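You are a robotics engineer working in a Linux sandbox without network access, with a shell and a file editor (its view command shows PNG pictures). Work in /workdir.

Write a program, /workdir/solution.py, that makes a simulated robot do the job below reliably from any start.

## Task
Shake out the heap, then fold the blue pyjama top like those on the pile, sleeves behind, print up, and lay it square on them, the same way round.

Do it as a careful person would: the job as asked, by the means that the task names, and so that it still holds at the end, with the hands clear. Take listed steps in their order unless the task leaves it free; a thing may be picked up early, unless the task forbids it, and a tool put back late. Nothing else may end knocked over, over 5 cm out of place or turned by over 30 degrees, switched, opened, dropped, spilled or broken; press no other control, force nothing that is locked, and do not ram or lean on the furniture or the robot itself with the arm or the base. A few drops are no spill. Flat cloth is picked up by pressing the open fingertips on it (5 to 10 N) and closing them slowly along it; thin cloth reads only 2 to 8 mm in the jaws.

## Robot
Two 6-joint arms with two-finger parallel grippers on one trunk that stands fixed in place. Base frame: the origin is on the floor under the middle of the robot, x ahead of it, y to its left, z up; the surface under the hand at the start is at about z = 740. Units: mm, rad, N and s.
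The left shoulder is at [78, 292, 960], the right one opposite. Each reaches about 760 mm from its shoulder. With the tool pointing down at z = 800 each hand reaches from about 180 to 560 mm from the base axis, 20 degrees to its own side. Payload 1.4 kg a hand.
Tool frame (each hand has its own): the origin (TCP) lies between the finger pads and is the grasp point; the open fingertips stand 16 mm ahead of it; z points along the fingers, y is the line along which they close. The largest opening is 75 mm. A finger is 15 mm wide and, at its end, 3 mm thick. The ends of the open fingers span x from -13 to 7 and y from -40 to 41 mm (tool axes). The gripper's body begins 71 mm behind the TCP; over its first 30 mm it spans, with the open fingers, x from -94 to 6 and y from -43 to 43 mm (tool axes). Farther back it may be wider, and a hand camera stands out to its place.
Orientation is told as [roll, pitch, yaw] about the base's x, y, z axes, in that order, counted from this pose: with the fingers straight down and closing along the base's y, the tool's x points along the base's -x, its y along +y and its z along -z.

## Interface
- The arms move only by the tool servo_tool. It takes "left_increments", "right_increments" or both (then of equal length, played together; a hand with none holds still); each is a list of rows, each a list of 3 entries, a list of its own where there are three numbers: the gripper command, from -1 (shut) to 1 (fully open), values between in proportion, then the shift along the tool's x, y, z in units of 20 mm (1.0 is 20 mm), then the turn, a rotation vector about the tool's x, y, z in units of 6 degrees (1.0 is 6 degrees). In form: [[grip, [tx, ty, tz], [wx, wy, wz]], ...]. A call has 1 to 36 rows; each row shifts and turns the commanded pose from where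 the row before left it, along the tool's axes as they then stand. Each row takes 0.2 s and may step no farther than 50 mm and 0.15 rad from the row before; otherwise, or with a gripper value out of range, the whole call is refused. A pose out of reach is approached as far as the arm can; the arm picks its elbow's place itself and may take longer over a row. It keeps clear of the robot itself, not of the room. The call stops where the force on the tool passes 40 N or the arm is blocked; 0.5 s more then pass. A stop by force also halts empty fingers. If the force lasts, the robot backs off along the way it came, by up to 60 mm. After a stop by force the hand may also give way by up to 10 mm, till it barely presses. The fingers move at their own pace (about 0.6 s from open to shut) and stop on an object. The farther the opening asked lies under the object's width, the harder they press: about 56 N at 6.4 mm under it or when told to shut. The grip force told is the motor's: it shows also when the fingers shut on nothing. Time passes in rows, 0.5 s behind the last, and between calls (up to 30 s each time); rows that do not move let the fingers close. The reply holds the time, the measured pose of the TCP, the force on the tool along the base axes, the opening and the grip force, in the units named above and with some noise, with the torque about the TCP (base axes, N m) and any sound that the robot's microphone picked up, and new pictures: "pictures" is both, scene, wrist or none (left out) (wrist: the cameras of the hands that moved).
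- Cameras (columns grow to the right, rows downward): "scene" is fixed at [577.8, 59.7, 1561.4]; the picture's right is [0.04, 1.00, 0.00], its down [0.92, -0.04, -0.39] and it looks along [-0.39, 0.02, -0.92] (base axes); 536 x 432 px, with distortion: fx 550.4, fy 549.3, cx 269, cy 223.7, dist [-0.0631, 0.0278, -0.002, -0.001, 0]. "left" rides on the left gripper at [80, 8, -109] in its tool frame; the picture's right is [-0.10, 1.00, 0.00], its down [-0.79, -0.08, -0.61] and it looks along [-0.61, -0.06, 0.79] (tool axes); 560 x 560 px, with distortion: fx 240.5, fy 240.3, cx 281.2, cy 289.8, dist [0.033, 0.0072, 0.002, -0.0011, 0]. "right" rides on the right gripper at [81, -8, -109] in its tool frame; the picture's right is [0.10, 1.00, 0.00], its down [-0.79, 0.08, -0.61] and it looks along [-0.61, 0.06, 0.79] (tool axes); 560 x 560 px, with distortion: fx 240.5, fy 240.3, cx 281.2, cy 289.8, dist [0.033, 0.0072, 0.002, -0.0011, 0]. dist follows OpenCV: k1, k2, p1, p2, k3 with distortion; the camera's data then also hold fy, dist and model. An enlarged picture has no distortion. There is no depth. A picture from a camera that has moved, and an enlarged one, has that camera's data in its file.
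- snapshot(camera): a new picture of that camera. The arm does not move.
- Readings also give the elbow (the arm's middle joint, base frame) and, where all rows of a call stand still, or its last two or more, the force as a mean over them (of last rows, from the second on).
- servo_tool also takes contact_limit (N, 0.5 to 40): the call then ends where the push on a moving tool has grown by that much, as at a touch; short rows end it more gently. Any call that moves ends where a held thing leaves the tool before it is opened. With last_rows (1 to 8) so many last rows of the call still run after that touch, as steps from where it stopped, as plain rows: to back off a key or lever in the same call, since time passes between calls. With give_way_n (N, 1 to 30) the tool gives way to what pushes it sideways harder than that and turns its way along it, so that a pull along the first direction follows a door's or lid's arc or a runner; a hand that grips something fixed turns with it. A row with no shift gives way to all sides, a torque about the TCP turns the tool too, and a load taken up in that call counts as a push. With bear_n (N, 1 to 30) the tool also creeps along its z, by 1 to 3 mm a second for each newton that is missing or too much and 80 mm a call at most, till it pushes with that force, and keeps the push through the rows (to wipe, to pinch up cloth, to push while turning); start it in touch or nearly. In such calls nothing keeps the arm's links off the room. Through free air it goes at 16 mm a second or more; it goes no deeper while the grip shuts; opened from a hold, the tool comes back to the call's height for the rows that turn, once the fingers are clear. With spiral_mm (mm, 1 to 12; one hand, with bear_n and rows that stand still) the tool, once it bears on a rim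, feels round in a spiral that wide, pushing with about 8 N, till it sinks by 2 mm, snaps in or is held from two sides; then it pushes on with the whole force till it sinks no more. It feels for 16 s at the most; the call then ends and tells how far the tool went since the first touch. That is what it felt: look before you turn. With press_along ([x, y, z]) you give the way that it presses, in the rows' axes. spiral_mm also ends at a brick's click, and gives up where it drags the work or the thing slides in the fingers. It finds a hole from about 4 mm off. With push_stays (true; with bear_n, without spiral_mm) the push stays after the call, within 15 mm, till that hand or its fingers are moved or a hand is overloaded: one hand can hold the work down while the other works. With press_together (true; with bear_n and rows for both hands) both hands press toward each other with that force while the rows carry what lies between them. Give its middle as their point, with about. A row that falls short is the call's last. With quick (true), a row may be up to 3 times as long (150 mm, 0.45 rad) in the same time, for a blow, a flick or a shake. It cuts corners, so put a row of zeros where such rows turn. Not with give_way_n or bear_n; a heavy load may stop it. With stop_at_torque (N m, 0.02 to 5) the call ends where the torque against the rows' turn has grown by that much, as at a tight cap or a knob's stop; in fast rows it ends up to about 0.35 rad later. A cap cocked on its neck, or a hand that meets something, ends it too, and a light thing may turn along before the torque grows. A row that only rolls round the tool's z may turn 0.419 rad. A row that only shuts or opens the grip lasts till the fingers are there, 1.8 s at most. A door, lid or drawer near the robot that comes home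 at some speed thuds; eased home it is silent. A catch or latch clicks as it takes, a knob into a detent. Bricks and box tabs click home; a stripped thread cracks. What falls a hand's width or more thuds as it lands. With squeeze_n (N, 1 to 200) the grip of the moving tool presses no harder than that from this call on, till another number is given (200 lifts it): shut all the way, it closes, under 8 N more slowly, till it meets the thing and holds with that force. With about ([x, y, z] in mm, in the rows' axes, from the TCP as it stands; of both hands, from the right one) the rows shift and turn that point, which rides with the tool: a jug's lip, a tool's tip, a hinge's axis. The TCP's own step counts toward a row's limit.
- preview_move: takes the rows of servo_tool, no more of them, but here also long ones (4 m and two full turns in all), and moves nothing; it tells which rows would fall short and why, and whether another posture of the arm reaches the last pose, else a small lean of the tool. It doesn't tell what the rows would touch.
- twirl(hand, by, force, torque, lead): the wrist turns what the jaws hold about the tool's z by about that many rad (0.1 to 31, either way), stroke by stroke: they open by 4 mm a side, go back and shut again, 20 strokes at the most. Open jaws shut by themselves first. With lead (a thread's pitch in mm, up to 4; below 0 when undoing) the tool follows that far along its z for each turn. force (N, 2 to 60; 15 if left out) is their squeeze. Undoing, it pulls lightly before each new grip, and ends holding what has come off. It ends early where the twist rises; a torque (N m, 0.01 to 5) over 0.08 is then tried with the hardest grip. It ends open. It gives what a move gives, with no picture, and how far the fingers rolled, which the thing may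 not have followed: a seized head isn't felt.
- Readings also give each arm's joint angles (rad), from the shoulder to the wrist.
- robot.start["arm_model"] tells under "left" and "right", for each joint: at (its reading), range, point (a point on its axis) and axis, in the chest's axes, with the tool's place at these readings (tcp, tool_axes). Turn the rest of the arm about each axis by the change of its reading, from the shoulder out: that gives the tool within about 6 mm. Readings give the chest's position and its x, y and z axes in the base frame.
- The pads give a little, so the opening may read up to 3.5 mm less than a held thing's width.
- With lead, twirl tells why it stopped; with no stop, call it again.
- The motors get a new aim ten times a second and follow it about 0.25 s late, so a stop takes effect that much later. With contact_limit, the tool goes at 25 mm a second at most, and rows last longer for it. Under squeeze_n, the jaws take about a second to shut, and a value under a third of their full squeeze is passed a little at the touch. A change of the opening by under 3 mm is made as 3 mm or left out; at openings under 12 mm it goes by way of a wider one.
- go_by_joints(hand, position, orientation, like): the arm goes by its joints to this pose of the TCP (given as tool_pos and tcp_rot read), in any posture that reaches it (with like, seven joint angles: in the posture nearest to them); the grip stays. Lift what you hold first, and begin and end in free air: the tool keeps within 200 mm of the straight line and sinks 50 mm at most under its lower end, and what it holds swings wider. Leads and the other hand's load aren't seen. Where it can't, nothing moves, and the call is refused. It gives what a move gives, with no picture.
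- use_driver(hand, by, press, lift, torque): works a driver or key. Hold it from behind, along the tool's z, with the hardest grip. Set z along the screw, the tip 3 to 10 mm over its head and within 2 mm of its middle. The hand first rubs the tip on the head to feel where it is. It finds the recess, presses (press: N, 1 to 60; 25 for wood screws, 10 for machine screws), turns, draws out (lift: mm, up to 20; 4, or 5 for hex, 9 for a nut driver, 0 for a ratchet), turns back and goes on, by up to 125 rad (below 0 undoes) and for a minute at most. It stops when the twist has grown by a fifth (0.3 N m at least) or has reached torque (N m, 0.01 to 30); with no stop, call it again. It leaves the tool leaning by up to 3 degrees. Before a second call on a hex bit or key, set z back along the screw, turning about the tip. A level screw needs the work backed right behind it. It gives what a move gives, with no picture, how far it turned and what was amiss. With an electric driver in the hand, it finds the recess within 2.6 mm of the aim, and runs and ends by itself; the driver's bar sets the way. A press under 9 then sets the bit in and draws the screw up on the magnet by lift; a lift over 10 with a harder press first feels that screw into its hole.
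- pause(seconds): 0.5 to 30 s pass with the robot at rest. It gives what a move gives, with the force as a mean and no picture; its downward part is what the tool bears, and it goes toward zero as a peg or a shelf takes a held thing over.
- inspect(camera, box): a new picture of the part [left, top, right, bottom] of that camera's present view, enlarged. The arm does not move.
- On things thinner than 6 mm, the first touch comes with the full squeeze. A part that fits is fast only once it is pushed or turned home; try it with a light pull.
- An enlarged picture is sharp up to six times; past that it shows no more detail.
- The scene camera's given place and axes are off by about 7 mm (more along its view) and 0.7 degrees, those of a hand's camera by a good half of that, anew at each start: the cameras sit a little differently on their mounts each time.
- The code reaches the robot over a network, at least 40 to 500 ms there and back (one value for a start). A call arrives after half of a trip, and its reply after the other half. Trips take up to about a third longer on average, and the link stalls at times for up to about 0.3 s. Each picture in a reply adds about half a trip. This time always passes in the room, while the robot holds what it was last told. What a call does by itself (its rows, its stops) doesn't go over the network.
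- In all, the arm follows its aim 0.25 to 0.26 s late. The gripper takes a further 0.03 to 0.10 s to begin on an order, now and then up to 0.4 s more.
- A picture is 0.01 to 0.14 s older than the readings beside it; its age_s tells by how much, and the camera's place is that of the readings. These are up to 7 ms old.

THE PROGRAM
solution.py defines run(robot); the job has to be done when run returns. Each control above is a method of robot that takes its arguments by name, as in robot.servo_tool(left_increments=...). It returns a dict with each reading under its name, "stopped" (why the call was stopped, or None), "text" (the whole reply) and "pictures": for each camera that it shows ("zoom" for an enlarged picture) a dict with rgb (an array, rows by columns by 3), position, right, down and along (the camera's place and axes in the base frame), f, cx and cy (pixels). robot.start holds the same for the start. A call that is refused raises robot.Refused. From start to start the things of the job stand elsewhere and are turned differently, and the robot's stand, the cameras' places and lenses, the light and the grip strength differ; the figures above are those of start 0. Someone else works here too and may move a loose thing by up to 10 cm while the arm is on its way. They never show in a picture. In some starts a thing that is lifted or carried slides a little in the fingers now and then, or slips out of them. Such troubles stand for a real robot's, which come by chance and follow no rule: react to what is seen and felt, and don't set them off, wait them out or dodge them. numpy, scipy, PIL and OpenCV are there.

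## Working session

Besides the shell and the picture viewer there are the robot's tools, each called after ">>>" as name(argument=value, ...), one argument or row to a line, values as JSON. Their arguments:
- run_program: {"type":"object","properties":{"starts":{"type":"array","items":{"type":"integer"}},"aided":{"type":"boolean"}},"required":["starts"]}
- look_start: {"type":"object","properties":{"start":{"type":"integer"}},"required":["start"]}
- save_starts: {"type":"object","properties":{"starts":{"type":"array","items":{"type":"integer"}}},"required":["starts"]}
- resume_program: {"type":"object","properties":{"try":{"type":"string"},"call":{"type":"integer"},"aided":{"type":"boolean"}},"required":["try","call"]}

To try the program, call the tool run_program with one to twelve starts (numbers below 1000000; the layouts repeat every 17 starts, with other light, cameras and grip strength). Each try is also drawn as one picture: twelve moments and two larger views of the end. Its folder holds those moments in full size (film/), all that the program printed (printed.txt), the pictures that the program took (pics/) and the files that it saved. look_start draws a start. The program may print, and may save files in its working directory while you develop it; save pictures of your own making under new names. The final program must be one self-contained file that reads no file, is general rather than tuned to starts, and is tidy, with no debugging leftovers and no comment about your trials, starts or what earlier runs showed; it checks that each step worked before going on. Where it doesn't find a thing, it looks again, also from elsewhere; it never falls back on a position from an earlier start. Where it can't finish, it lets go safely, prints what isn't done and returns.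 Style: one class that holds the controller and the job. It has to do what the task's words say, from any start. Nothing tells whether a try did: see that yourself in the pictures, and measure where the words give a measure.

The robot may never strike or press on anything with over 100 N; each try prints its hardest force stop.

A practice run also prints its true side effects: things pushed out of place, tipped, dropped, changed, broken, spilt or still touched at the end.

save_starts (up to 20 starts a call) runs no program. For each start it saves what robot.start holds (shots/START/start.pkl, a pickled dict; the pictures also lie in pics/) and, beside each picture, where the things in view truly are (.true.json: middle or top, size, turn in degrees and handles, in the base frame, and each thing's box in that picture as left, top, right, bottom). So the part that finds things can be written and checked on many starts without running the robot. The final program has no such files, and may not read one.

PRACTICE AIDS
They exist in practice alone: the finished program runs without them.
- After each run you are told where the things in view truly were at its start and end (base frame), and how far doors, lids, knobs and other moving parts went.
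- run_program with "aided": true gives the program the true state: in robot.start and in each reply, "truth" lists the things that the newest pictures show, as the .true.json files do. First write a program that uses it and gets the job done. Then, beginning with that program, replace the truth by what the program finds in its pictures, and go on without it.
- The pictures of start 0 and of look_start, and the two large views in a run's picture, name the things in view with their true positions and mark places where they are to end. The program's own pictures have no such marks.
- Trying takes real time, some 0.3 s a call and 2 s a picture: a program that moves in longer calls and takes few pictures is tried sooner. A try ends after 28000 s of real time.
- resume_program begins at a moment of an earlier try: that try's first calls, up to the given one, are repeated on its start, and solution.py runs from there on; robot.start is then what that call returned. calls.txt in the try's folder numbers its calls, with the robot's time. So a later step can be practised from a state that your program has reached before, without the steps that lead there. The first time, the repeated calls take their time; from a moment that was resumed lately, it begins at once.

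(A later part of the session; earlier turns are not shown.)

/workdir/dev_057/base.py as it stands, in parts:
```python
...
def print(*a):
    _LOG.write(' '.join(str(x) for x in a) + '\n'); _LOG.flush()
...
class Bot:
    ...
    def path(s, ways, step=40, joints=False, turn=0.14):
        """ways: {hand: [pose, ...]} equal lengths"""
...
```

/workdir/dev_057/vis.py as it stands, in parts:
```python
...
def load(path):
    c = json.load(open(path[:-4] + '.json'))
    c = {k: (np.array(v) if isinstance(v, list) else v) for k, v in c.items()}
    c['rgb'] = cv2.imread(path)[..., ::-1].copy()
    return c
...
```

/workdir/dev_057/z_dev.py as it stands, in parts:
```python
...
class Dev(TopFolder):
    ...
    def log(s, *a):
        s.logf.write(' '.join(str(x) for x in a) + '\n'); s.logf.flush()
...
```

View /workdir/tmp/a.png

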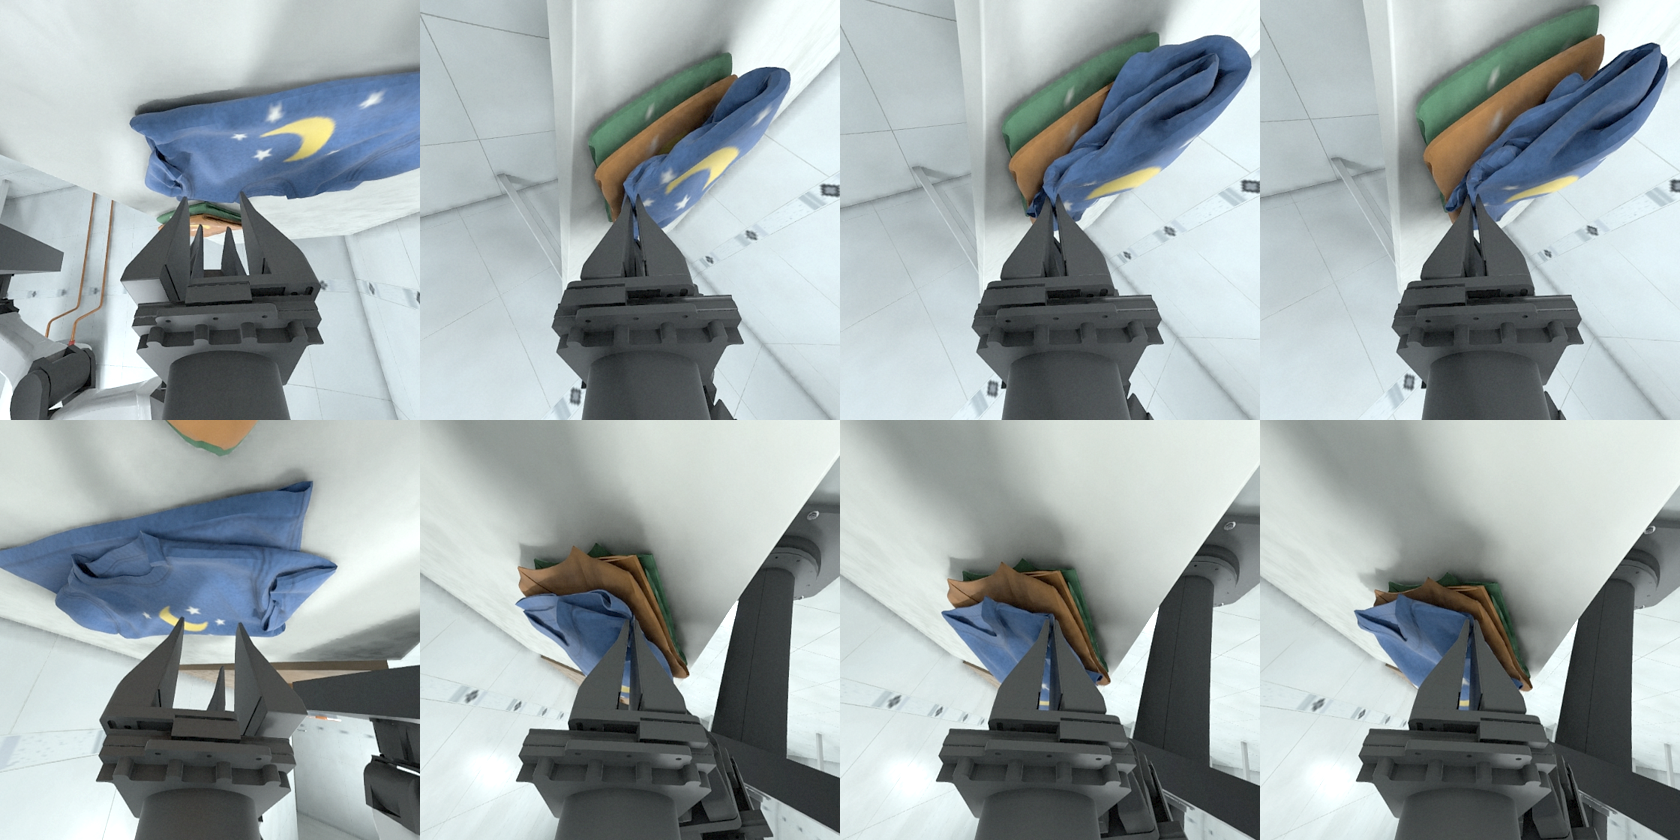

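```bash
cd /workdir; cat dev/exp24.py | head -120; grep -n "note(" dev/[a-y]_*.py | cut -c1-190; head -50 runs/056_start*/log.txt | cut -c1-170 | head -70
```

```text
LEEWAYS = (1.0, 1.0, 1.3)
PUSH = True
class Exp(Dev):
    def return_pile(s):
        if PUSH or not s.covered: super().return_pile()
    def laid_at(s):
        s.score('LAY')
        s.dump('lay', [s.close_view(h) for h in HANDS], s.pile.moved(114.5, 0, 180), tips={h: tips_of(s.pose(h)) for h in HANDS})
        return super().laid_at()
VAR = {}
def front_lean(pose, normal):
    edges = np.c_[np.tan(np.radians(FINGER_SLANTS)), np.ones(4)] @ pose[1].T
    return -np.degrees(np.arctan((edges[:, :2] @ unit(normal) / edges[:, 2]).max()))
_Exp = Exp
class Exp(_Exp):
    def push_pile(s, hand, way):
        n = bearing(tips_of(way[2]) - tips_of(way[0])); s.normal = n; s.pushing = hand; s.trace = []
        super().push_pile(hand, way); s.pushing = None
        s.log('LEAN', hand, 'r', round(distance(hand, way[2][0])), 'ang', round(wrap(n - azimuth(hand, way[2][0]))), 'len', round(np.linalg.norm(way[-1][0] - way[2][0])), 'plan', [round(front_lean(w, n)) for w in (way[2], way[-1])], 'read', [t[0] for t in s.trace], 'tipz', [t[1] for t in s.trace])
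    def play(s, paths, **kw):
        ok = super().play(paths, **kw); h = getattr(s, 'pushing', None)
        if h in paths and s.pose(h)[0][2] < 800: p = s.pose(h); s.trace.append((round(front_lean(p, s.normal)), round(tips_of(p)[2] - 9 * abs(p[1][2, 0]) - 740)))
        return ok
dev/e_hand.py:62:            self.note("shift", hand, shift, shifts[hand], round(match, 2))
dev/e_hand.py:106:            self.note("missed", missing)
dev/f_room.py:53:        self.note("pile score", round(float(score), 2), len(moon))
dev/g_pile.py:227:            self.note("pile at", self.pile.origin, round(self.pile.heading), "off", self.home.st(self.pile.origin), round(wrap(self.pile.heading - self.home.heading)))
dev/g_pile.py:232:            self.note("push to", hand, expected.origin, round(expected.heading))
dev/h_job.py:89:        self.note("hem", corners.round().tolist(), round(width))
dev/h_job.py:115:        self.note("FLAT", round(top.heading), "s", s.min().round(), s.max().round(), "sides", sides)
dev/h_job.py:146:        self.note("HALF L", round(length), "skew", round(skew, 1), "body", collar_end.round())
dev/h_job.py:173:                self.note("thin", self.reply["right_finger_gap"])
dev/h_job.py:210:            self.note("laid", shift, "error", error)
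dev/h_job.py:246:        self.note("RESULT", cells.min(axis=0), cells.max(axis=0), "area", len(cells) * 4)
dev/h_job.py:288:                self.note("SETBACK", setback)
dev/h_job.py:302:            self.note("EXC", repr(reason)[:200], [(f.name, f.lineno) for f in __import__("traceback").extract_tb(reason.__traceback__)])
==> runs/056_start130/log.txt <==
130 {}
t 3.0 real 9  | l [ 387  346 1030] e[-3  2  0] F[-3 -2 -3] g74.9 | r [ 385 -357 1030] e[-2  0 -7] F[ 2  0 -1] g74.9
t 7.4 real 16  | l [ 371   82 1060] e[-5  2 -3] F[-3  4 -2] g74.9 | r [ 244 -562 1060] e[ 2  0 -5] F[ 0  1 -3] g74.9
t 10.9 real 22  | l [ 259  207 1110] e[4 1 2] F[ 2 -1  3] g74.9 | r [ 259 -207 1110] e[ 1  1 -2] F[ 2 -1  2] g74.9
t 18.8 real 54  | r [ 363 -551 1038] e[-4  3  2] F[-2  4 -2] g74.9
pile score 0.87 662
PILE right true [ 456. -609.] 27.0 seen [-5.5 -8.2] 0 green [-3.6 -0.4] -2.0
LAYOUT (array([ 455., -619.]), 27) (array([500., -10.]), 0) (array([500., -10.]), 0) (array([530., 126.]), -55) (array([ 456., -210.]), -60) [865, 349, -246, 947]
cuffs [[411.0, 147.0], [495.0, -69.0]]
t 43.7 real 111  | l [416 143 880] e[-2  4  2] F[-4  3  0] g29.5 | r [499 -58 880] e[-1  0  8] F[-5 -2  0] g30.2
shift left [-17.   3.] [-16.8   3.6] 0.93
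shift right [ 3. -3.] [ 3.2 -2.6] 0.9
t 46.3 real 119  | l [400 148 782] e[4 0 8] F[0 0 2] g29.5 | r [503 -62 782] e[1 1 8] F[0 1 2] g30.2
t 47.8 real 129  | l [397 148 748] e[ 5  0 11] F[0 1 6] g29.5 | r [502 -63 748] e[ 3  1 10] F[-2  1  1] g30.2
t 54.1 real 182  | l [397 148 746] e[ 7 -1 12] F[0 1 7] g2.9 | r [502 -63 735] e[ 3  2 21] F[-6 -2  7] g3.6
t 55.6 real 197  | l [397 148 866] e[ 1  1 -8] F[ 0  2 -1] g2.9 | r [501 -63 855] e[ -2   1 -10] F[-8 -5 -2] g3.6
t 58.9 real 236  | l [ 440  168 1017] e[-4 -3 -9] F[-2 -1 -2] g2.5 | r [ 440 -189 1016] e[ 0  2 -4] F[7 3 3] g3.2
t 60.4 real 248  | l [ 429  203 1107] e[ 1 -2 -8] F[ 0  0 -4] g2.5 | r [ 429 -224 1106] e[ 2  3 -7] F[-1  1 -3] g3.2
t 61.5 real 256  | l [ 429  223 1107] e[ 4 -3 -2] F[ 3 -2  2] g2.5 | r [ 429 -244 1106] e[ 4  4 -2] F[4 2 2] g3.2
t 62.5 real 264  | l [ 429  243 1107] e[ 2 -8 -2] F[ 4 -3  2] g2.5 | r [ 429 -264 1106] e[ 4  9 -1] F[3 4 1] g3.6
t 64.0 real 276  | l [ 429  243 1107] e[ 2 -6  2] F[-5 -1 -5] g2.5 | r [ 429 -264 1106] e[2 8 6] F[-4  3 -4] g3.2
t 66.5 real 291  | l [ 645  240 1103] e[-6 -8  0] F[-7 -1 -3] g2.5 | r [ 646 -262 1102] e[-6  8 -1] F[-6  1 -3] g3.2
t 70.0 real 312  | l [341 237 771] e[ 5 -8  5] F[-1  0  2] g2.5 | r [ 342 -259  771] e[6 5 5] F[-2  1  2] g3.2
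t 71.0 real 320  | l [341 237 771] e[ 4 -6  4] F[0 0 2] g29.5 | r [ 342 -259  771] e[4 3 3] F[1 0 1] g30.2
t 72.1 real 326  | l [340 238 843] e[-3 -1 -5] F[ 3 -1 -2] g29.5 | r [ 340 -259  842] e[-3  0 -5] F[ 0  1 -3] g30.2
t 74.7 real 330  | l [ 246  152 1110] e[ 2 -2 -4] F[ 0  1 -4] g29.5 | r [ 241 -165 1110] e[ 2  2 -3] F[ 0  2 -1] g30.2
hem [[630.0, 128.0], [608.0, -180.0]] 309
t 79.5 real 337  | l [620 110 828] e[ 0 -3  8] F[-9  2  1] g32.4 | r [ 602 -179  829] e[-6 -1  6] F[-4  0  0] g30.2
shift left [-4.  0.] [-3.6 -1. ] 0.94
shift right [20.  0.] [18.5 -4.1] 0.95
t 81.5 real 339  | l [613 118 780] e[-2 -3  2] F[ 4 -1 -1] g32.4 | r [ 617 -190  781] e[-3 -1  7] F[-6  0  0] g30.2
t 82.9 real 343  | l [614 120 746] e[ 4 -3 14] F[-10   2   5] g32.4 | r [ 619 -190  747] e[ 3 -1 13] F[-1  0  2] g30.2
t 84.6 real 352  | l [614 120 730] e[10 -8 29] F[-6  0  5] g2.5 | r [ 619 -190  729] e[10  2 27] F[-10   0   5] g1.4
t 87.5 real 375  | l [ 449  128 1154] e[ 0 -2 -5] F[-6  6 -9] g2.5 | r [ 449 -148 1154] e[ 2  4 -5] F[-4 -4 -7] g1.4
t 89.1 real 383  | l [ 446  138 1232] e[ 1 -6 -7] F[ 4 -1  5] g2.5 | r [ 446 -158 1233] e[ 1  4 -9] F[2 2 2] g1.4
t 90.7 real 392  | l [ 446  138 1232] e[-3 -2  3] F[-4  3 -7] g2.5 | r [ 446 -158 1233] e[-3  1  5] F[-2 -1 -3] g1.4
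t 93.9 real 408  | l [ 699  139 1200] e[-4 -5 -2] F[-7  2 -5] g2.5 | r [ 699 -159 1201] e[-5  1 -1] F[-5 -2 -2] g1.4
t 99.3 real 445  | l [307 137 771] e[ 8 -2  5] F[1 0 2] g2.5 | r [ 307 -157  771] e[4 2 6] F[1 0 2] g1.4
t 100.3 real 452  | l [307 137 771] e[ 7 -1  4] F[-1  2  1] g26.6 | r [ 307 -157  771] e[4 2 6] F[ 1 -1  2] g26.3
t 101.5 real 457  | l [307 138 842] e[-1  1 -5] F[-1 -1 -2] g26.6 | r [ 307 -158  842] e[-3 -2 -4] F[-2  1 -3] g26.3
t 103.9 real 464  | l [ 302  136 1110] e[ 2  1 -6] F[ 1  0 -3] g26.6 | r [ 297 -149 1110] e[ 2  1 -3] F[ 0  0 -2] g26.3
TRUE neck [18. -8.] own [[407, -166], [402, 144], [141, 197], [134, -216]] top 770.0
FLAT 179 s 14.0 409.0 sides [-158.9  157.9]
t 110.0 real 474  | l [497 125 829] e[-2 -4  5] F[-4  2  0] g44.6 | r [ 487 -152  829] e[-4 -3  5] F[-9 -3  1] g44.3
shift left [-3.  8.] [-10.    5.4] 0.96
shift right [ 1. -2.] [10.  -1.5] 0.98
t 112.0 real 477  | l [487 129 781] e[ 2 -5  9] F[0 0 2] g44.6 | r [ 497 -155  781] e[ 1  1 10] F[0 0 2] g44.3
t 113.5 real 484  | l [486 132 747] e[ 3 -5 13] F[ 2 -1  5] g44.6 | r [ 496 -155  747] e[ 2  1 10] F[-1  0  3] g44.3
t 119.8 real 544  | l [486 132 737] e[ 7 -7 22] F[-1  0  7] g3.6 | r [ 496 -155  734] e[ 4  1 22] F[-1  1  8] g2.9
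t 122.6 real 567  | l [ 491  138 1046] e[ -2  -4 -10] F[ 5 -3  1] g3.2 | r [ 480 -161 1046] e[ -1   2 -11] F[ 2  1 -3] g2.9

==> runs/056_start230/log.txt <==
230 {}
t 3.7 real 6  | l [ 387  346 1030] e[-5  0  0] F[-4 -1 -2] g75.0 | r [ 385 -357 1030] e[ 1  2 -3] F[ 4 -1  2] g75.0
t 8.3 real 11  | l [ 371   82 1060] e[-4  3  0] F[-3  3 -3] g75.0 | r [ 244 -562 1060] e[ 4  1 -4] F[1 0 0] g75.0
t 12.1 real 17  | l [ 259  207 1110] e[ 4 -1  1] F[ 1 -1  4] g75.0 | r [ 259 -207 1110] e[-1 -2 -3] F[ 2 -1  4] g75.0
t 21.8 real 43  | r [ 531 -266 1068] e[-4  1  4] F[-10   0  -7] g75.0
pile score 0.83 697
PILE right true [ 772. -237.] 48.0 seen [-21.9   9.2] 1 green [0.2 4.2] -2.0
LAYOUT (array([ 751., -247.]), 49) (array([548.,  86.]), -7) (array([548.,  98.]), -6) (array([494., 222.]), -56) (array([516., -66.]), -42) [921, 209, -216, 1083]
cuffs [[333.0, 309.0], [551.0, 201.0]]
t 42.3 real 125  | r [ 290 -300 1090] e[-1  5  3] F[ 2 -1  2] g75.0
t 45.6 real 130  | l [543 221 880] e[1 0 0] F[-7  1 -1] g29.8
shift left [ 0. -1.] [-0.1 -0.8] 0.93
t 48.1 real 132  | l [542 222 782] e[ 3 -1  9] F[0 0 2] g29.8
t 49.7 real 137  | l [539 223 748] e[ 4  0 12] F[0 0 4] g29.8
t 56.1 real 179  | l [539 223 733] e[ 4 -1 25] F[-6  2  8] g3.4
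t 58.8 real 201  | l [510  96 771] e[-2  1  6] F[-9  6  2] g3.3
t 60.8 real 217  | l [510  96 771] e[-1  2  5] F[ 1 -1 -1] g26.2
```

```bash
cd /workdir; python3 - <<'P'
import glob,re
for f in sorted(glob.glob('runs/05[0-6]_start*/log.txt')):
    L=open(f).read().split('\n'); out=[]; half=None
    idx=[i for i,l in enumerate(L) if l.startswith('HALF L')]
    for i,l in enumerate(L):
        if l.startswith('HALF L'): half=l[5:]; thin=[]
        if l.startswith('thin'): thin.append(l.split()[1])
        if l.startswith('laid'):
            g=[x for x in L[:i] if x.startswith('t ')][-1]; g=re.findall(r' g([\d.]+)',g)
            out.append((half,tuple(thin),g))
    sc=[l for l in L if l.startswith(('SCORE','END','LAY '))]
    if out: print(f[5:-8],len(out),out[-1], sc[-1][:150] if sc else '')
P
grep -n "def score" -A32 dev/z_dev.py | cut -c1-220
```

```text
050_start81 3 ('L 216 skew -1.4 packet [   4. -209.] [217. 183.] body 4.0', (), ['2.7', '2.9']) SCORE corners [[115, -101], [108, 81], [-137, 65], [-81, -84]] neck [116. -26.] top 835.0 own [[-38, -68], [-67, 13], [29, 22], [42, -49]]
050_start82 1 ('L 209 skew 4.0 packet [  -3. -217.] [214. 211.] body -3.0', (), ['2.8', '3.9']) SCORE corners [[96, -81], [100, 79], [-125, 78], [-111, -69]] neck [82. 21.] top 831.0 own [[75, -2], [78, -15], [32, 27], [-34, -14]]
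050_start84 2 ('L 214 skew 1.0 packet [   4. -190.] [216. 204.] body 4.0', (), ['2.0', '4.4']) SCORE corners [[107, -72], [118, 96], [-90, 106], [-107, -56]] neck [105.  -1.] top 818.0 own [[111, 65], [98, 25], [-2, 71], [17, -6]]
050_start85 1 ('L 211 skew 0.3 packet [   1. -210.] [213. 231.] body 1.0', (), ['2.7', '6.1']) SCORE corners [[99, -78], [112, 100], [-97, 101], [-104, -63]] neck [98. 12.] top 819.0 own [[108, 60], [99, -13], [21, 41], [17, -20]]
050_start87 2 ('L 216 skew -0.1 packet [  -4. -209.] [217. 187.] body -4.0', (), ['4.2', '4.8']) SCORE corners [[107, -60], [106, 89], [-106, 110], [-104, -65]] neck [98. 13.] top 821.0 own [[73, 7], [75, 14], [17, 53], [-19, -30]]
050_start88 1 ('L 209 skew -0.5 packet [   2. -224.] [210. 174.] body 2.0', (), ['3.5', '7.4']) SCORE corners [[93, -76], [106, 94], [-109, 90], [-114, -76]] neck [90. 29.] top 816.0 own [[87, 17], [62, -45], [17, 23], [-20, -24]]
050_start90 2 ('L 211 skew 2.2 packet [   3. -206.] [214. 213.] body 3.0', (), ['4.0', '4.2']) SCORE corners [[103, -81], [103, 96], [-112, 95], [-98, -70]] neck [101.  25.] top 813.0 own [[91, 19], [103, -24], [44, 49], [1, -37]]
050_start92 4 ('L 220 skew 2.5 packet [   3. -215.] [222. 186.] body 3.0', (), ['2.9', '4.1']) SCORE corners [[-61, -86], [129, -99], [122, 78], [-125, 71]] neck [121.  -2.] top 834.0 own [[-8, -46], [-33, 49], [84, 21], [19, -56]]
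050_start93 3 ('L 212 skew -0.9 packet [  -3. -208.] [213. 210.] body -3.0', (), ['2.8', '4.2']) SCORE corners [[107, -111], [103, 71], [-134, 53], [-75, -87]] neck [115. -17.] top 836.0 own [[-25, -82], [-51, -8], [46, 31], [9, -64]]
050_start94 1 ('L 213 skew -2.0 packet [  -0. -204.] [215. 200.] body -0.0', (), ['4.0', '4.0']) SCORE corners [[88, -93], [106, 98], [-114, 105], [-109, -82]] neck [86.  9.] top 815.0 own [[91, 34], [94, -51], [9, 34], [-5, -10]]
050_start95 1 ('L 219 skew -0.6 packet [   5. -213.] [220. 181.] body 5.0', (), ['1.9', '3.6']) SCORE corners [[98, -88], [104, 82], [-109, 94], [-108, -64]] neck [98. 25.] top 830.0 own [[74, 7], [101, -56], [33, 34], [-34, -22]]
051_start101 1 ('L 217 skew 0.6 packet [   3. -200.] [218. 209.] body 3.0', (), ['4.5', '6.1']) SCORE corners [[96, -87], [103, 93], [-102, 86], [-112, -74]] neck [98. -9.] top 826.0 own [[95, 49], [94, -4], [20, 44], [9, -23]]
051_start109 1 ('L 211 skew -0.5 packet [  -6. -213.] [213. 191.] body -6.0', (), ['2.5', '4.6']) SCORE corners [[108, -91], [118, 88], [-104, 92], [-103, -75]] neck [98.  7.] top 819.0 own [[102, 13], [106, -50], [15, 35], [22, -27]]
051_start111 1 ('L 215 skew -2.1 packet [   1. -209.] [217. 199.] body 1.0', (), ['4.1', '3.3']) SCORE corners [[73, -109], [91, 87], [-111, 76], [-109, -81]] neck [92. -5.] top 827.0 own [[70, 3], [87, -45], [14, 0], [37, -11]]
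051_start81 2 ('L 221 skew 1.9 packet [   5. -207.] [222. 187.] body 5.0', (), ['3.2', '5.0']) SCORE corners [[101, -82], [100, 83], [-118, 84], [-110, -78]] neck [96. 13.] top 820.0 own [[82, 7], [89, -26], [31, 30], [-17, -49]]
051_start82 1 ('L 205 skew 3.5 packet [  -8. -214.] [209. 208.] body -8.0', (), ['2.8', '3.4']) SCORE corners [[105, -72], [114, 86], [-105, 85], [-108, -72]] neck [87.  9.] top 819.0 own [[98, 15], [87, -15], [44, 11], [-24, -21]]
051_start86 4 ('L 213 skew -1.7 packet [   0. -117.] [215. 191.] body 0.0', ('2.7',), ['2.4', '3.4']) SCORE corners [[96, -117], [81, 39], [-118, 57], [-101, -132]] neck [ 99. -38.] top 829.0 own [[37, -40], [52, -24], [-1, -13], [-28, -61]]
051_start87 1 ('L 217 skew 1.7 packet [   3. -217.] [221. 209.] body 3.0', (), ['3.0', '5.1']) SCORE corners [[103, -81], [112, 84], [-97, 82], [-112, -70]] neck [101.  -3.] top 824.0 own [[103, 28], [86, 4], [31, 34], [17, -29]]
051_start92 1 ('L 220 skew 2.2 packet [  -2. -211.] [222. 230.] body -2.0', (), ['2.9', '6.3']) SCORE corners [[82, -101], [104, 93], [-107, 94], [-111, -76]] neck [97.  4.] top 817.0 own [[96, 40], [84, -21], [34, 11], [2, -31]]
051_start93 2 ('L 217 skew 0.7 packet [   0. -225.] [218. 234.] body 0.0', (), ['2.8', '6.2']) SCORE corners [[111, -84], [103, 92], [-112, 88], [-94, -80]] neck [103.  14.] top 818.0 own [[91, 41], [107, -16], [44, 22], [-4, -42]]
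051_start94 2 ('L 219 skew -0.6 packet [   2. -201.] [220. 192.] body 2.0', (), ['4.3', '5.9']) SCORE corners [[108, -87], [100, 89], [-121, 73], [-110, -87]] neck [90.  2.] top 822.0 own [[88, 7], [91, -35], [5, 41], [10, -42]]
051_start96 3 ('L 204 skew -1.8 packet [  -2. -225.] [206. 178.] body -2.0', (), ['3.0', '2.6']) SCORE corners [[83, -110], [95, 80], [-110, 55], [-94, -75]] neck [99. -3.] top 849.0 own [[-31, -96], [-45, -24], [58, 21], [14, -54]]
051_start97 1 ('L 207 skew -0.4 packet [   1. -210.] [209. 209.] body 1.0', (), ['3.1', '3.4']) SCORE corners [[102, -89], [101, 87], [-127, 63], [-104, -76]] neck [84. 18.] top 821.0 own [[90, -1], [101, -55], [32, 18], [-14, -29]]
052_start102 1 ('L 218 skew 0.2 packet [   9. -183.] [220. 216.] body 9.0', (), ['2.5', '6.8']) SCORE corners [[98, -89], [100, 88], [-118, 86], [-113, -72]] neck [91. 17.] top 820.0 own [[88, 32], [90, -20], [39, 1], [-21, -38]]
052_start103 4 ('L 209 skew 0.7 packet [  -7. -119.] [212. 190.] body -7.0', (), ['1.1', '3.8']) SCORE corners [[53, -89], [139, 48], [23, 120], [-93, 49]] neck [ 86. -22.] top 833.0 own [[9, 5], [63, -15], [28, 79], [120, 0]]
052_start105 2 ('L 207 skew 3.5 packet [   2. -210.] [212. 200.] body 2.0', (), ['3.6', '3.4']) SCORE corners [[109, -78], [113, 89], [-114, 87], [-103, -71]] neck [94. 19.] top 813.0 own [[98, 20], [83, -16], [39, 33], [-8, -40]]
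052_start106 3 ('L 213 skew 1.0 packet [   3. -209.] [214. 235.] body 3.0', (), ['2.7', '3.9']) SCORE corners [[99, -92], [103, 102], [-126, 91], [-88, -73]] neck [116.   4.] top 834.0 own [[-30, -46], [-66, 23], [62, 29], [21, -28]]
052_start108 1 ('L 215 skew -1.2 packet [  -2. -215.] [216. 214.] body -2.0', (), ['2.9', '4.0']) SCORE corners [[96, -92], [113, 89], [-105, 90], [-104, -68]] neck [96.  4.] top 820.0 own [[101, 12], [98, -50], [30, 25], [-1, -27]]
052_start113 2 ('L 206 skew 0.9 packet [   4. -214.] [207. 215.] body 4.0', ('3.2',), ['4.4', '5.3']) SCORE corners [[110, -59], [102, 102], [-114, 90], [-103, -65]] neck [93. 22.] top 817.0 own [[88, 17], [83, -28], [30, 22], [-8, -37]]
052_start118 1 ('L 220 skew 1.5 packet [   3. -211.] [221. 201.] body 3.0', (), ['2.9', '4.2']) SCORE corners [[99, -79], [112, 96], [-97, 96], [-99, -74]] neck [106.  10.] top 823.0 own [[96, 45], [95, -3], [23, 47], [14, -18]]
052_start120 2 ('L 215 skew -0.6 packet [  -5. -144.] [218. 199.] body -5.0', (), ['2.3', '4.7']) SCORE corners [[97, -78], [116, 77], [-92, 114], [-99, -73]] neck [107.  -0.] top 822.0 own [[76, 18], [64, 26], [22, 52], [-17, 0]]
052_start124 1 ('L 210 skew 2.5 packet [  -0. -223.] [212. 219.] body -0.0', ('2.9',), ['4.7', '4.3']) SCORE corners [[95, -85], [110, 95], [-114, 88], [-105, -76]] neck [89. 17.] top 815.0 own [[103, 21], [71, -47], [29, 18], [-9, -31]]
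052_start128 1 ('L 207 skew 2.4 packet [ -11. -234.] [209. 199.] body -11.0', (), ['3.5', '3.6']) SCORE corners [[105, -88], [105, 79], [-108, 74], [-112, -76]] neck [82.  7.] top 830.0 own [[85, 6], [81, -24], [24, 17], [10, 1]]
052_start145 1 ('L 207 skew 3.7 packet [   1. -203.] [214. 180.] body 3.0', (), ['4.0', '4.8']) SCORE corners [[93, -101], [108, 90], [-119, 75], [-110, -81]] neck [87.  5.] top 812.0 own [[102, 35], [94, -56], [35, 9], [7, -39]]
053_start121 1 ('L 215 skew 1.0 packet [  -5. -190.] [217. 211.] body -5.0', (), ['3.2', '4.0']) SCORE corners [[92, -81], [104, 97], [-100, 101], [-105, -63]] neck [101.   3.] top 817.0 own [[95, 42], [73, 7], [25, 33], [10, -17]]
053_start123 2 ('L 209 skew 1.9 packet [  -1. -205.] [211. 235.] body -1.0', (), ['3.8', '4.3']) SCORE corners [[77, -89], [101, 92], [-121, 96], [-117, -75]] neck [86.  9.] top 814.0 own [[94, 37], [81, 1], [3, 33], [-10, -37]]
053_start126 1 ('L 216 skew 0.4 packet [  -8. -201.] [216. 192.] body -8.0', (), ['3.7', '6.5']) SCORE corners [[88, -86], [113, 96], [-107, 99], [-104, -70]] neck [100.  12.] top 816.0 own [[102, 36], [91, -7], [25, 36], [20, -21]]
053_start130 2 ('L 208 skew -2.3 packet [   2. -211.] [210. 191.] body 2.0', ('4.3',), ['2.9', '6.1']) SCORE corners [[106, -97], [112, 94], [-113, 92], [-94, -61]] neck [98. 27.] top 820.0 own [[96, 11], [108, -66], [54, 11], [1, -32]]
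053_start131 2 ('L 215 skew 1.9 packet [   1. -204.] [216. 200.] body 1.0', (), ['4.5', '3.8']) SCORE corners [[111, -84], [104, 96], [-109, 89], [-103, -69]] neck [102.  15.] top 823.0 own [[95, 43], [108, -16], [44, 33], [-7, -25]]
053_start132 1 ('L 218 skew 1.3 packet [   9. -202.] [219. 212.] body 9.0', (), ['3.2', '6.1']) SCORE corners [[98, -85], [104, 86], [-108, 91], [-107, -64]] neck [100.  18.] top 825.0 own [[89, 25], [95, -33], [43, 21], [-8, -36]]
053_start133 1 ('L 214 skew 0.8 packet [   7. -207.] [215. 193.] body 7.0', (), ['3.9', '5.9']) SCORE corners [[90, -82], [100, 89], [-113, 93], [-112, -76]] neck [93. 13.] top 816.0 own [[83, 11], [84, -27], [29, 32], [-17, -12]]
053_start134 1 ('L 213 skew -2.5 packet [  -1. -185.] [215. 182.] body -1.0', (), ['3.7', '5.3']) SCORE corners [[96, -80], [95, 100], [-124, 81], [-104, -84]] neck [88. 11.] top 817.0 own [[87, 21], [77, -36], [17, 26], [-7, -32]]
053_start137 2 ('L 222 skew -1.4 packet [   7. -120.] [224. 179.] body 7.0', (), ['2.9', '4.2']) SCORE corners [[101, -64], [83, 104], [-121, 111], [-94, -71]] neck [100.   3.] top 817.0 own [[40, 16], [74, 5], [24, 51], [-9, -14]]
053_start151 1 ('L 218 skew 1.7 packet [   2. -198.] [219. 189.] body 2.0', (), ['3.4', '4.6']) SCORE corners [[86, -86], [94, 90], [-121, 74], [-114, -88]] neck [90. 21.] top 825.0 own [[78, 7], [72, -41], [39, 29], [-22, -36]]
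053_start162 2 ('L 215 skew 0.8 packet [  -7. -219.] [217. 212.] body -7.0', (), ['4.0', '3.8']) SCORE corners [[95, -91], [110, 93], [-115, 80], [-115, -72]] neck [90.  3.] top 815.0 own [[94, 20], [84, -47], [-6, 34], [16, -33]]
054_start221 1 ('L 221 skew 1.3 packet [   3. -192.] [223. 182.] body 3.0', (), ['5.5', '6.5']) SCORE corners [[99, -81], [110, 90], [-107, 92], [-106, -71]] neck [102.  19.] top 817.0 own [[96, 18], [88, -39], [24, 31], [12, -22]]
054_start223 1 ('L 218 skew 0.3 packet [  -0. -208.] [220. 195.] body -0.0', (), ['3.7', '5.5']) SCORE corners [[113, -74], [112, 85], [-102, 104], [-107, -67]] neck [102.   3.] top 812.0 own [[89, 31], [97, -16], [30, 57], [-2, -12]]
054_start224 1 ('L 211 skew 0.3 packet [   7. -228.] [212. 186.] body 7.0', (), ['5.0', '7.3']) SCORE corners [[97, -76], [109, 87], [-108, 73], [-107, -78]] neck [84.  9.] top 823.0 own [[98, 18], [65, -45], [6, 22], [8, -15]]
054_start226 1 ('L 204 skew 3.2 packet [  -4. -212.] [207. 214.] body -4.0', (), ['4.8', '5.2']) SCORE corners [[100, -79], [104, 91], [-116, 82], [-114, -68]] neck [86. 18.] top 819.0 own [[80, 4], [82, -25], [14, 20], [-29, -31]]
054_start230 2 ('L 215 skew -0.1 packet [  -7. -211.] [221. 208.] body -7.0', (), ['2.5', '6.5']) SCORE corners [[97, -86], [105, 84], [-115, 83], [-109, -73]] neck [91.  6.] top 819.0 own [[92, 11], [97, -70], [22, 19], [12, -36]]
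054_start231 2 ('L 223 skew -1.2 packet [   6. -194.] [225. 183.] body 6.0', (), ['2.9', '4.5']) SCORE corners [[111, -85], [93, 102], [-112, 93], [-89, -76]] neck [109.  16.] top 816.0 own [[83, 33], [109, -33], [57, 20], [-4, -33]]
054_start236 1 ('L 216 skew -1.3 packet [   1. -193.] [218. 156.] body 1.0', (), ['4.5', '4.3']) SCORE corners [[102, -75], [101, 90], [-124, 64], [-102, -90]] neck [85. 31.] top 826.0 own [[86, 3], [99, -31], [17, 6], [-34, -28]]
054_start237 1 ('L 217 skew 3.4 packet [   6. -208.] [219. 197.] body 6.0', (), ['6.3', '5.4']) SCORE corners [[95, -84], [98, 100], [-98, 104], [-106, -69]] neck [98.  8.] top 824.0 own [[88, 45], [86, -5], [36, 30], [-7, -12]]
054_start256 1 ('L 224 skew -4.3 packet [  15. -156.] [229. 173.] body 15.0', (), ['2.7', '5.1']) SCORE corners [[85, -82], [92, 104], [-102, 94], [-107, -68]] neck [96. -1.] top 821.0 own [[91, 27], [84, -15], [-7, 61], [17, -9]]
056_start130 2 ('L 211 skew 0.3 body 1.0', (), ['6.5', '6.5']) SCORE corners [[110, -85], [97, 99], [-108, 80], [-99, -74]] neck [103.  14.] top 825.0 own [[90, 34], [105, -22], [44, 37], [12, -34]]
056_start230 2 ('L 213 skew 0.5 body -8.0', (), ['4.0', '6.5']) SCORE corners [[117, -93], [106, 103], [-117, 74], [-95, -82]] neck [99. 16.] top 817.0 own [[101, 36], [109, -76], [41, 21], [11, -26]]
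056_start236 1 ('L 213 skew 1.6 body 3.0', (), ['4.0', '3.6']) SCORE corners [[101, -82], [105, 79], [-118, 63], [-102, -93]] neck [90. 18.] top 822.0 own [[92, 8], [84, -38], [11, -8], [-29, -31]]
056_start301 2 ('L 216 skew 0.9 body -3.0', ('4.2',), ['6.4', '3.8']) SCORE corners [[104, -83], [90, 106], [-110, 82], [-90, -75]] neck [106.   9.] top 819.0 own [[89, 27], [93, -28], [62, 30], [19, -40]]
056_start302 1 ('L 218 skew 1.3 body 7.0', (), ['4.2', '5.5']) SCORE corners [[99, -86], [112, 92], [-100, 89], [-108, -75]] neck [102.   2.] top 824.0 own [[100, 45], [94, -16], [31, 39], [5, -15]]
056_start303 2 ('L 216 skew 1.3 body 5.0', ('2.6',), ['4.9', '4.7']) SCORE corners [[98, -90], [92, 93], [-108, 93], [-106, -72]] neck [102.  -2.] top 821.0 own [[60, 3], [80, -24], [55, 22], [2, -42]]
056_start304 1 ('L 210 skew -2.6 body 8.0', (), ['4.0', '4.0']) SCORE corners [[87, -90], [100, 102], [-119, 77], [-102, -86]] neck [89.  9.] top 818.0 own [[93, 32], [90, -47], [15, 21], [0, -21]]
056_start305 1 ('L 211 skew -0.2 body 2.0', (), ['4.2', '4.5']) SCORE corners [[106, -74], [107, 101], [-113, 95], [-102, -75]] neck [93. 12.] top 816.0 own [[96, 29], [77, -16], [1, 42], [9, 1]]
056_start90 1 ('L 208 skew 0.6 body 2.0', (), ['4.0', '4.0']) SCORE corners [[99, -95], [105, 90], [-114, 85], [-106, -82]] neck [88.  7.] top 815.0 own [[87, 27], [88, -52], [32, 34], [5, -28]]
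45:    def score(s, tag):
46-        t, Q = s.seen.get('blue'), s.true()
47-        if t and Q: s.log(tag, 'corners', Q.st(np.array(t['corners'])).round().astype(int).tolist(), 'neck', Q.st(np.array(t['neck'])).round(), 'top', t['top_z'], 'own', Q.st(np.array(t['own_corners'])).round().astype
48-    def inspect_result(s):
49-        r = super().inspect_result(); s.dump('end', [s.down], s.pile.moved(114.5, 0, 180)); s.score('SCORE'); return r
50-    def plan_folding(s):
51-        super().plan_folding(); s.log('LAYOUT', *[(F.origin.round(), round(F.heading)) for F in (s.home, s.shake_at.moved(500, 0), s.spread_at.moved(500, 0), s.halve_at.moved(114, 0), s.pile_at)], [int(t[1]) for t in 
52-def run(robot):
53-    s = Exp(robot); V = VAR.get(s.N, {}); s.log(s.N, V); globals().update(V)
54-    s.run()
```

```bash
cd /workdir; python3 - <<'P'
import glob,re,ast,json,os
for f in sorted(glob.glob('runs/05[0-6]_start*/log.txt')):
    L=open(f).read().split('\n'); out=[]
    for i,l in enumerate(L):
        if l.startswith('HALF L'): out=[]
        if l.startswith('LAY corners'): own=ast.literal_eval(l.split('own ')[1]); top=l.split('top ')[1][:3]
        if l.startswith('laid'):
            g=[x for x in L[:i] if x.startswith('t ')][-1]; g=re.findall(r' g([\d.]+)',g)
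            out.append(f"{re.sub(' +',' ',l.split('error')[1])} hem {own[0][0]},{own[1][0]} g{g[1]}")
    if len(out)>1: print(f[5:-8],' | '.join(out))
for d in sorted(glob.glob('runs/05[57]_start*')):
    fs=[f for f in sorted(glob.glob(d+'/pics/*_right.json')) if os.path.exists(f.replace('right','left'))]
    z=[(os.path.basename(f)[:3],round(json.load(open(f))['position'][2])) for f in fs]
    k=max(i for i,(n,h) in enumerate(z) if h>1130); print(d[5:],z[k+1:])
P
```

```text
050_start81  [-17. -18.7 15.5] hem -23,-103 g3.0 |  [-10.9 -8.4 12.5] hem -31,-72 g3.0 |  [-4.7 1.3 4.1] hem -37,-66 g2.9
050_start84  [ 2.8 16.7 -6.7] hem 116,104 g5.1 |  [-2.9 7. -4.3] hem 111,97 g4.4
050_start87  [ 5.2 16.6 -2.7] hem 105,90 g5.1 |  [-5.9 -3.1 -5.1] hem 73,74 g4.8
050_start90  [-10.1 -9.1 -1.7] hem 87,94 g4.2 |  [-5. -0.2 -1.7] hem 91,103 g4.2
050_start92  [-14.6 -12.7 -6.5] hem 88,43 g4.3 |  [-24.5 -25.4 26.5] hem -24,-38 g4.3 |  [-13.6 -7.8 16.3] hem -17,-38 g4.3 |  [-6.6 3.7 10.3] hem -8,-33 g4.1
050_start93  [-24.2 -30.2 19.2] hem -29,-59 g4.2 |  [-0.8 10. 12.6] hem -3,-42 g4.2 |  [-1.3 8.7 9.6] hem -25,-51 g4.2
051_start81  [ 1.1 10.7 2.9] hem 98,96 g5.0 |  [-9.1 -7.2 2.9] hem 82,89 g5.0
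051_start86  [ 2.3 17.2 13.8] hem 88,71 g3.8 |  [-13.1 -7.8 28.2] hem 47,63 g3.6 |  [ 3.1 17.4 6. ] hem 53,69 g3.6 |  [ 0.4 12. 1.8] hem 37,53 g3.4
051_start93  [-9.8 -8.1 3.7] hem 86,99 g6.2 |  [-6.7 -1.9 8.5] hem 91,107 g6.2
051_start94  [ 5. 16.4 0.7] hem 116,93 g5.9 |  [-9.6 -9.5 -0.5] hem 88,90 g5.9
051_start96  [-27.8 -36.8 22. ] hem 0,-61 g3.0 |  [ 12.5 29.1 -10.4] hem 7,-31 g2.6 |  [-0.1 7.9 -5. ] hem -31,-46 g2.6
052_start103  [19.4 44.6] hem 63,111 g4.9 |  [12. 32.1] hem 11,74 g4.9 |  [ 8.3 25.8] hem 6,65 g4.6 |  [ 8.3 25.8] hem 9,62 g3.8
052_start105  [-11.7 -12.2] hem 85,76 g3.6 |  [-3.9 1.6] hem 98,84 g3.4
052_start106  [-29.4 -41.2] hem -44,-98 g3.9 |  [ 3.5 15. ] hem -11,-54 g3.9 |  [-4.9 2.8] hem -30,-65 g3.9
052_start113  [-10.9 -9.5] hem 86,79 g5.8 |  [-6.4 -1.3] hem 89,83 g5.3
052_start120  [-11.5 -8.4] hem 85,59 g4.7 |  [-10.3 -6.3] hem 75,64 g4.7
053_start123  [ 2.6 12.6] hem 119,85 g4.3 |  [-10.2 -9.7] hem 95,82 g4.3
053_start130  [-22.5 -28.5] hem 76,93 g6.1 |  [-5.6 0.1] hem 96,110 g6.1
053_start131  [-11.1 -12.6] hem 87,92 g6.1 |  [-4.1 -0.4] hem 94,107 g3.8
053_start137  [-10.7 -5.3] hem 56,65 g4.2 |  [-8.5 -1.5] hem 41,73 g4.2
053_start162  [10.2 24.7] hem 115,104 g4.0 |  [-3. 1.4] hem 94,82 g3.8
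054_start230  [ 3.9 14.5] hem 112,100 g6.6 |  [-5.6 -2.4] hem 91,97 g6.5
054_start231  [-20.5 -26.9] hem 61,87 g4.5 |  [-2.5 3.8] hem 83,109 g4.5
056_start130  [-16.3 -18.3] hem 77,93 g6.8 |  [-3.4 3.5] hem 90,106 g6.5
056_start230  [-14. -16.1] hem 88,89 g6.5 |  [-3.9 1.5] hem 101,105 g6.5
056_start301  [-17.2 -21.2] hem 70,77 g3.8 |  [-0.2 8.3] hem 89,92 g3.8
056_start303  [-10.7 -11.8] hem 66,68 g4.7 |  [-5. -1.] hem 61,82 g4.7
055_start300 [('083', 903), ('096', 894), ('100', 897)]
055_start301 [('128', 909), ('135', 903)]
055_start302 [('075', 889), ('083', 889)]
055_start303 [('074', 904), ('082', 891), ('086', 892)]
055_start304 [('081', 880), ('089', 865)]
055_start305 [('077', 920), ('085', 924)]
055_start306 [('074', 888), ('082', 903)]
055_start307 [('268', 922), ('275', 861)]
055_start308 [('077', 924), ('091', 893), ('095', 891)]
055_start309 [('074', 917), ('081', 883), ('085', 887), ('089', 887)]
055_start310 [('076', 910), ('090', 897), ('094', 897)]
055_start311 [('074', 899), ('088', 872)]
057_start312 [('073', 885), ('081', 886)]
057_start313 [('086', 893), ('099', 871), ('103', 877)]
057_start314 [('075', 897), ('090', 910), ('094', 910)]
057_start315 [('095', 882), ('114', 867), ('118', 868), ('122', 865)]
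057_start316 [('074', 890), ('082', 873), ('086', 885)]
057_start317 [('083', 909), ('096', 900), ('100', 901)]
057_start318 [('136', 890), ('143', 891), ('147', 893)]
057_start319 [('080', 890), ('088', 896)]
057_start320 [('076', 897), ('090', 886), ('094', 890)]
057_start321 [('080', 873), ('088', 859), ('092', 865)]
057_start322 [('076', 927), ('084', 899)]
057_start323 [('081', 874), ('089', 886)]
```

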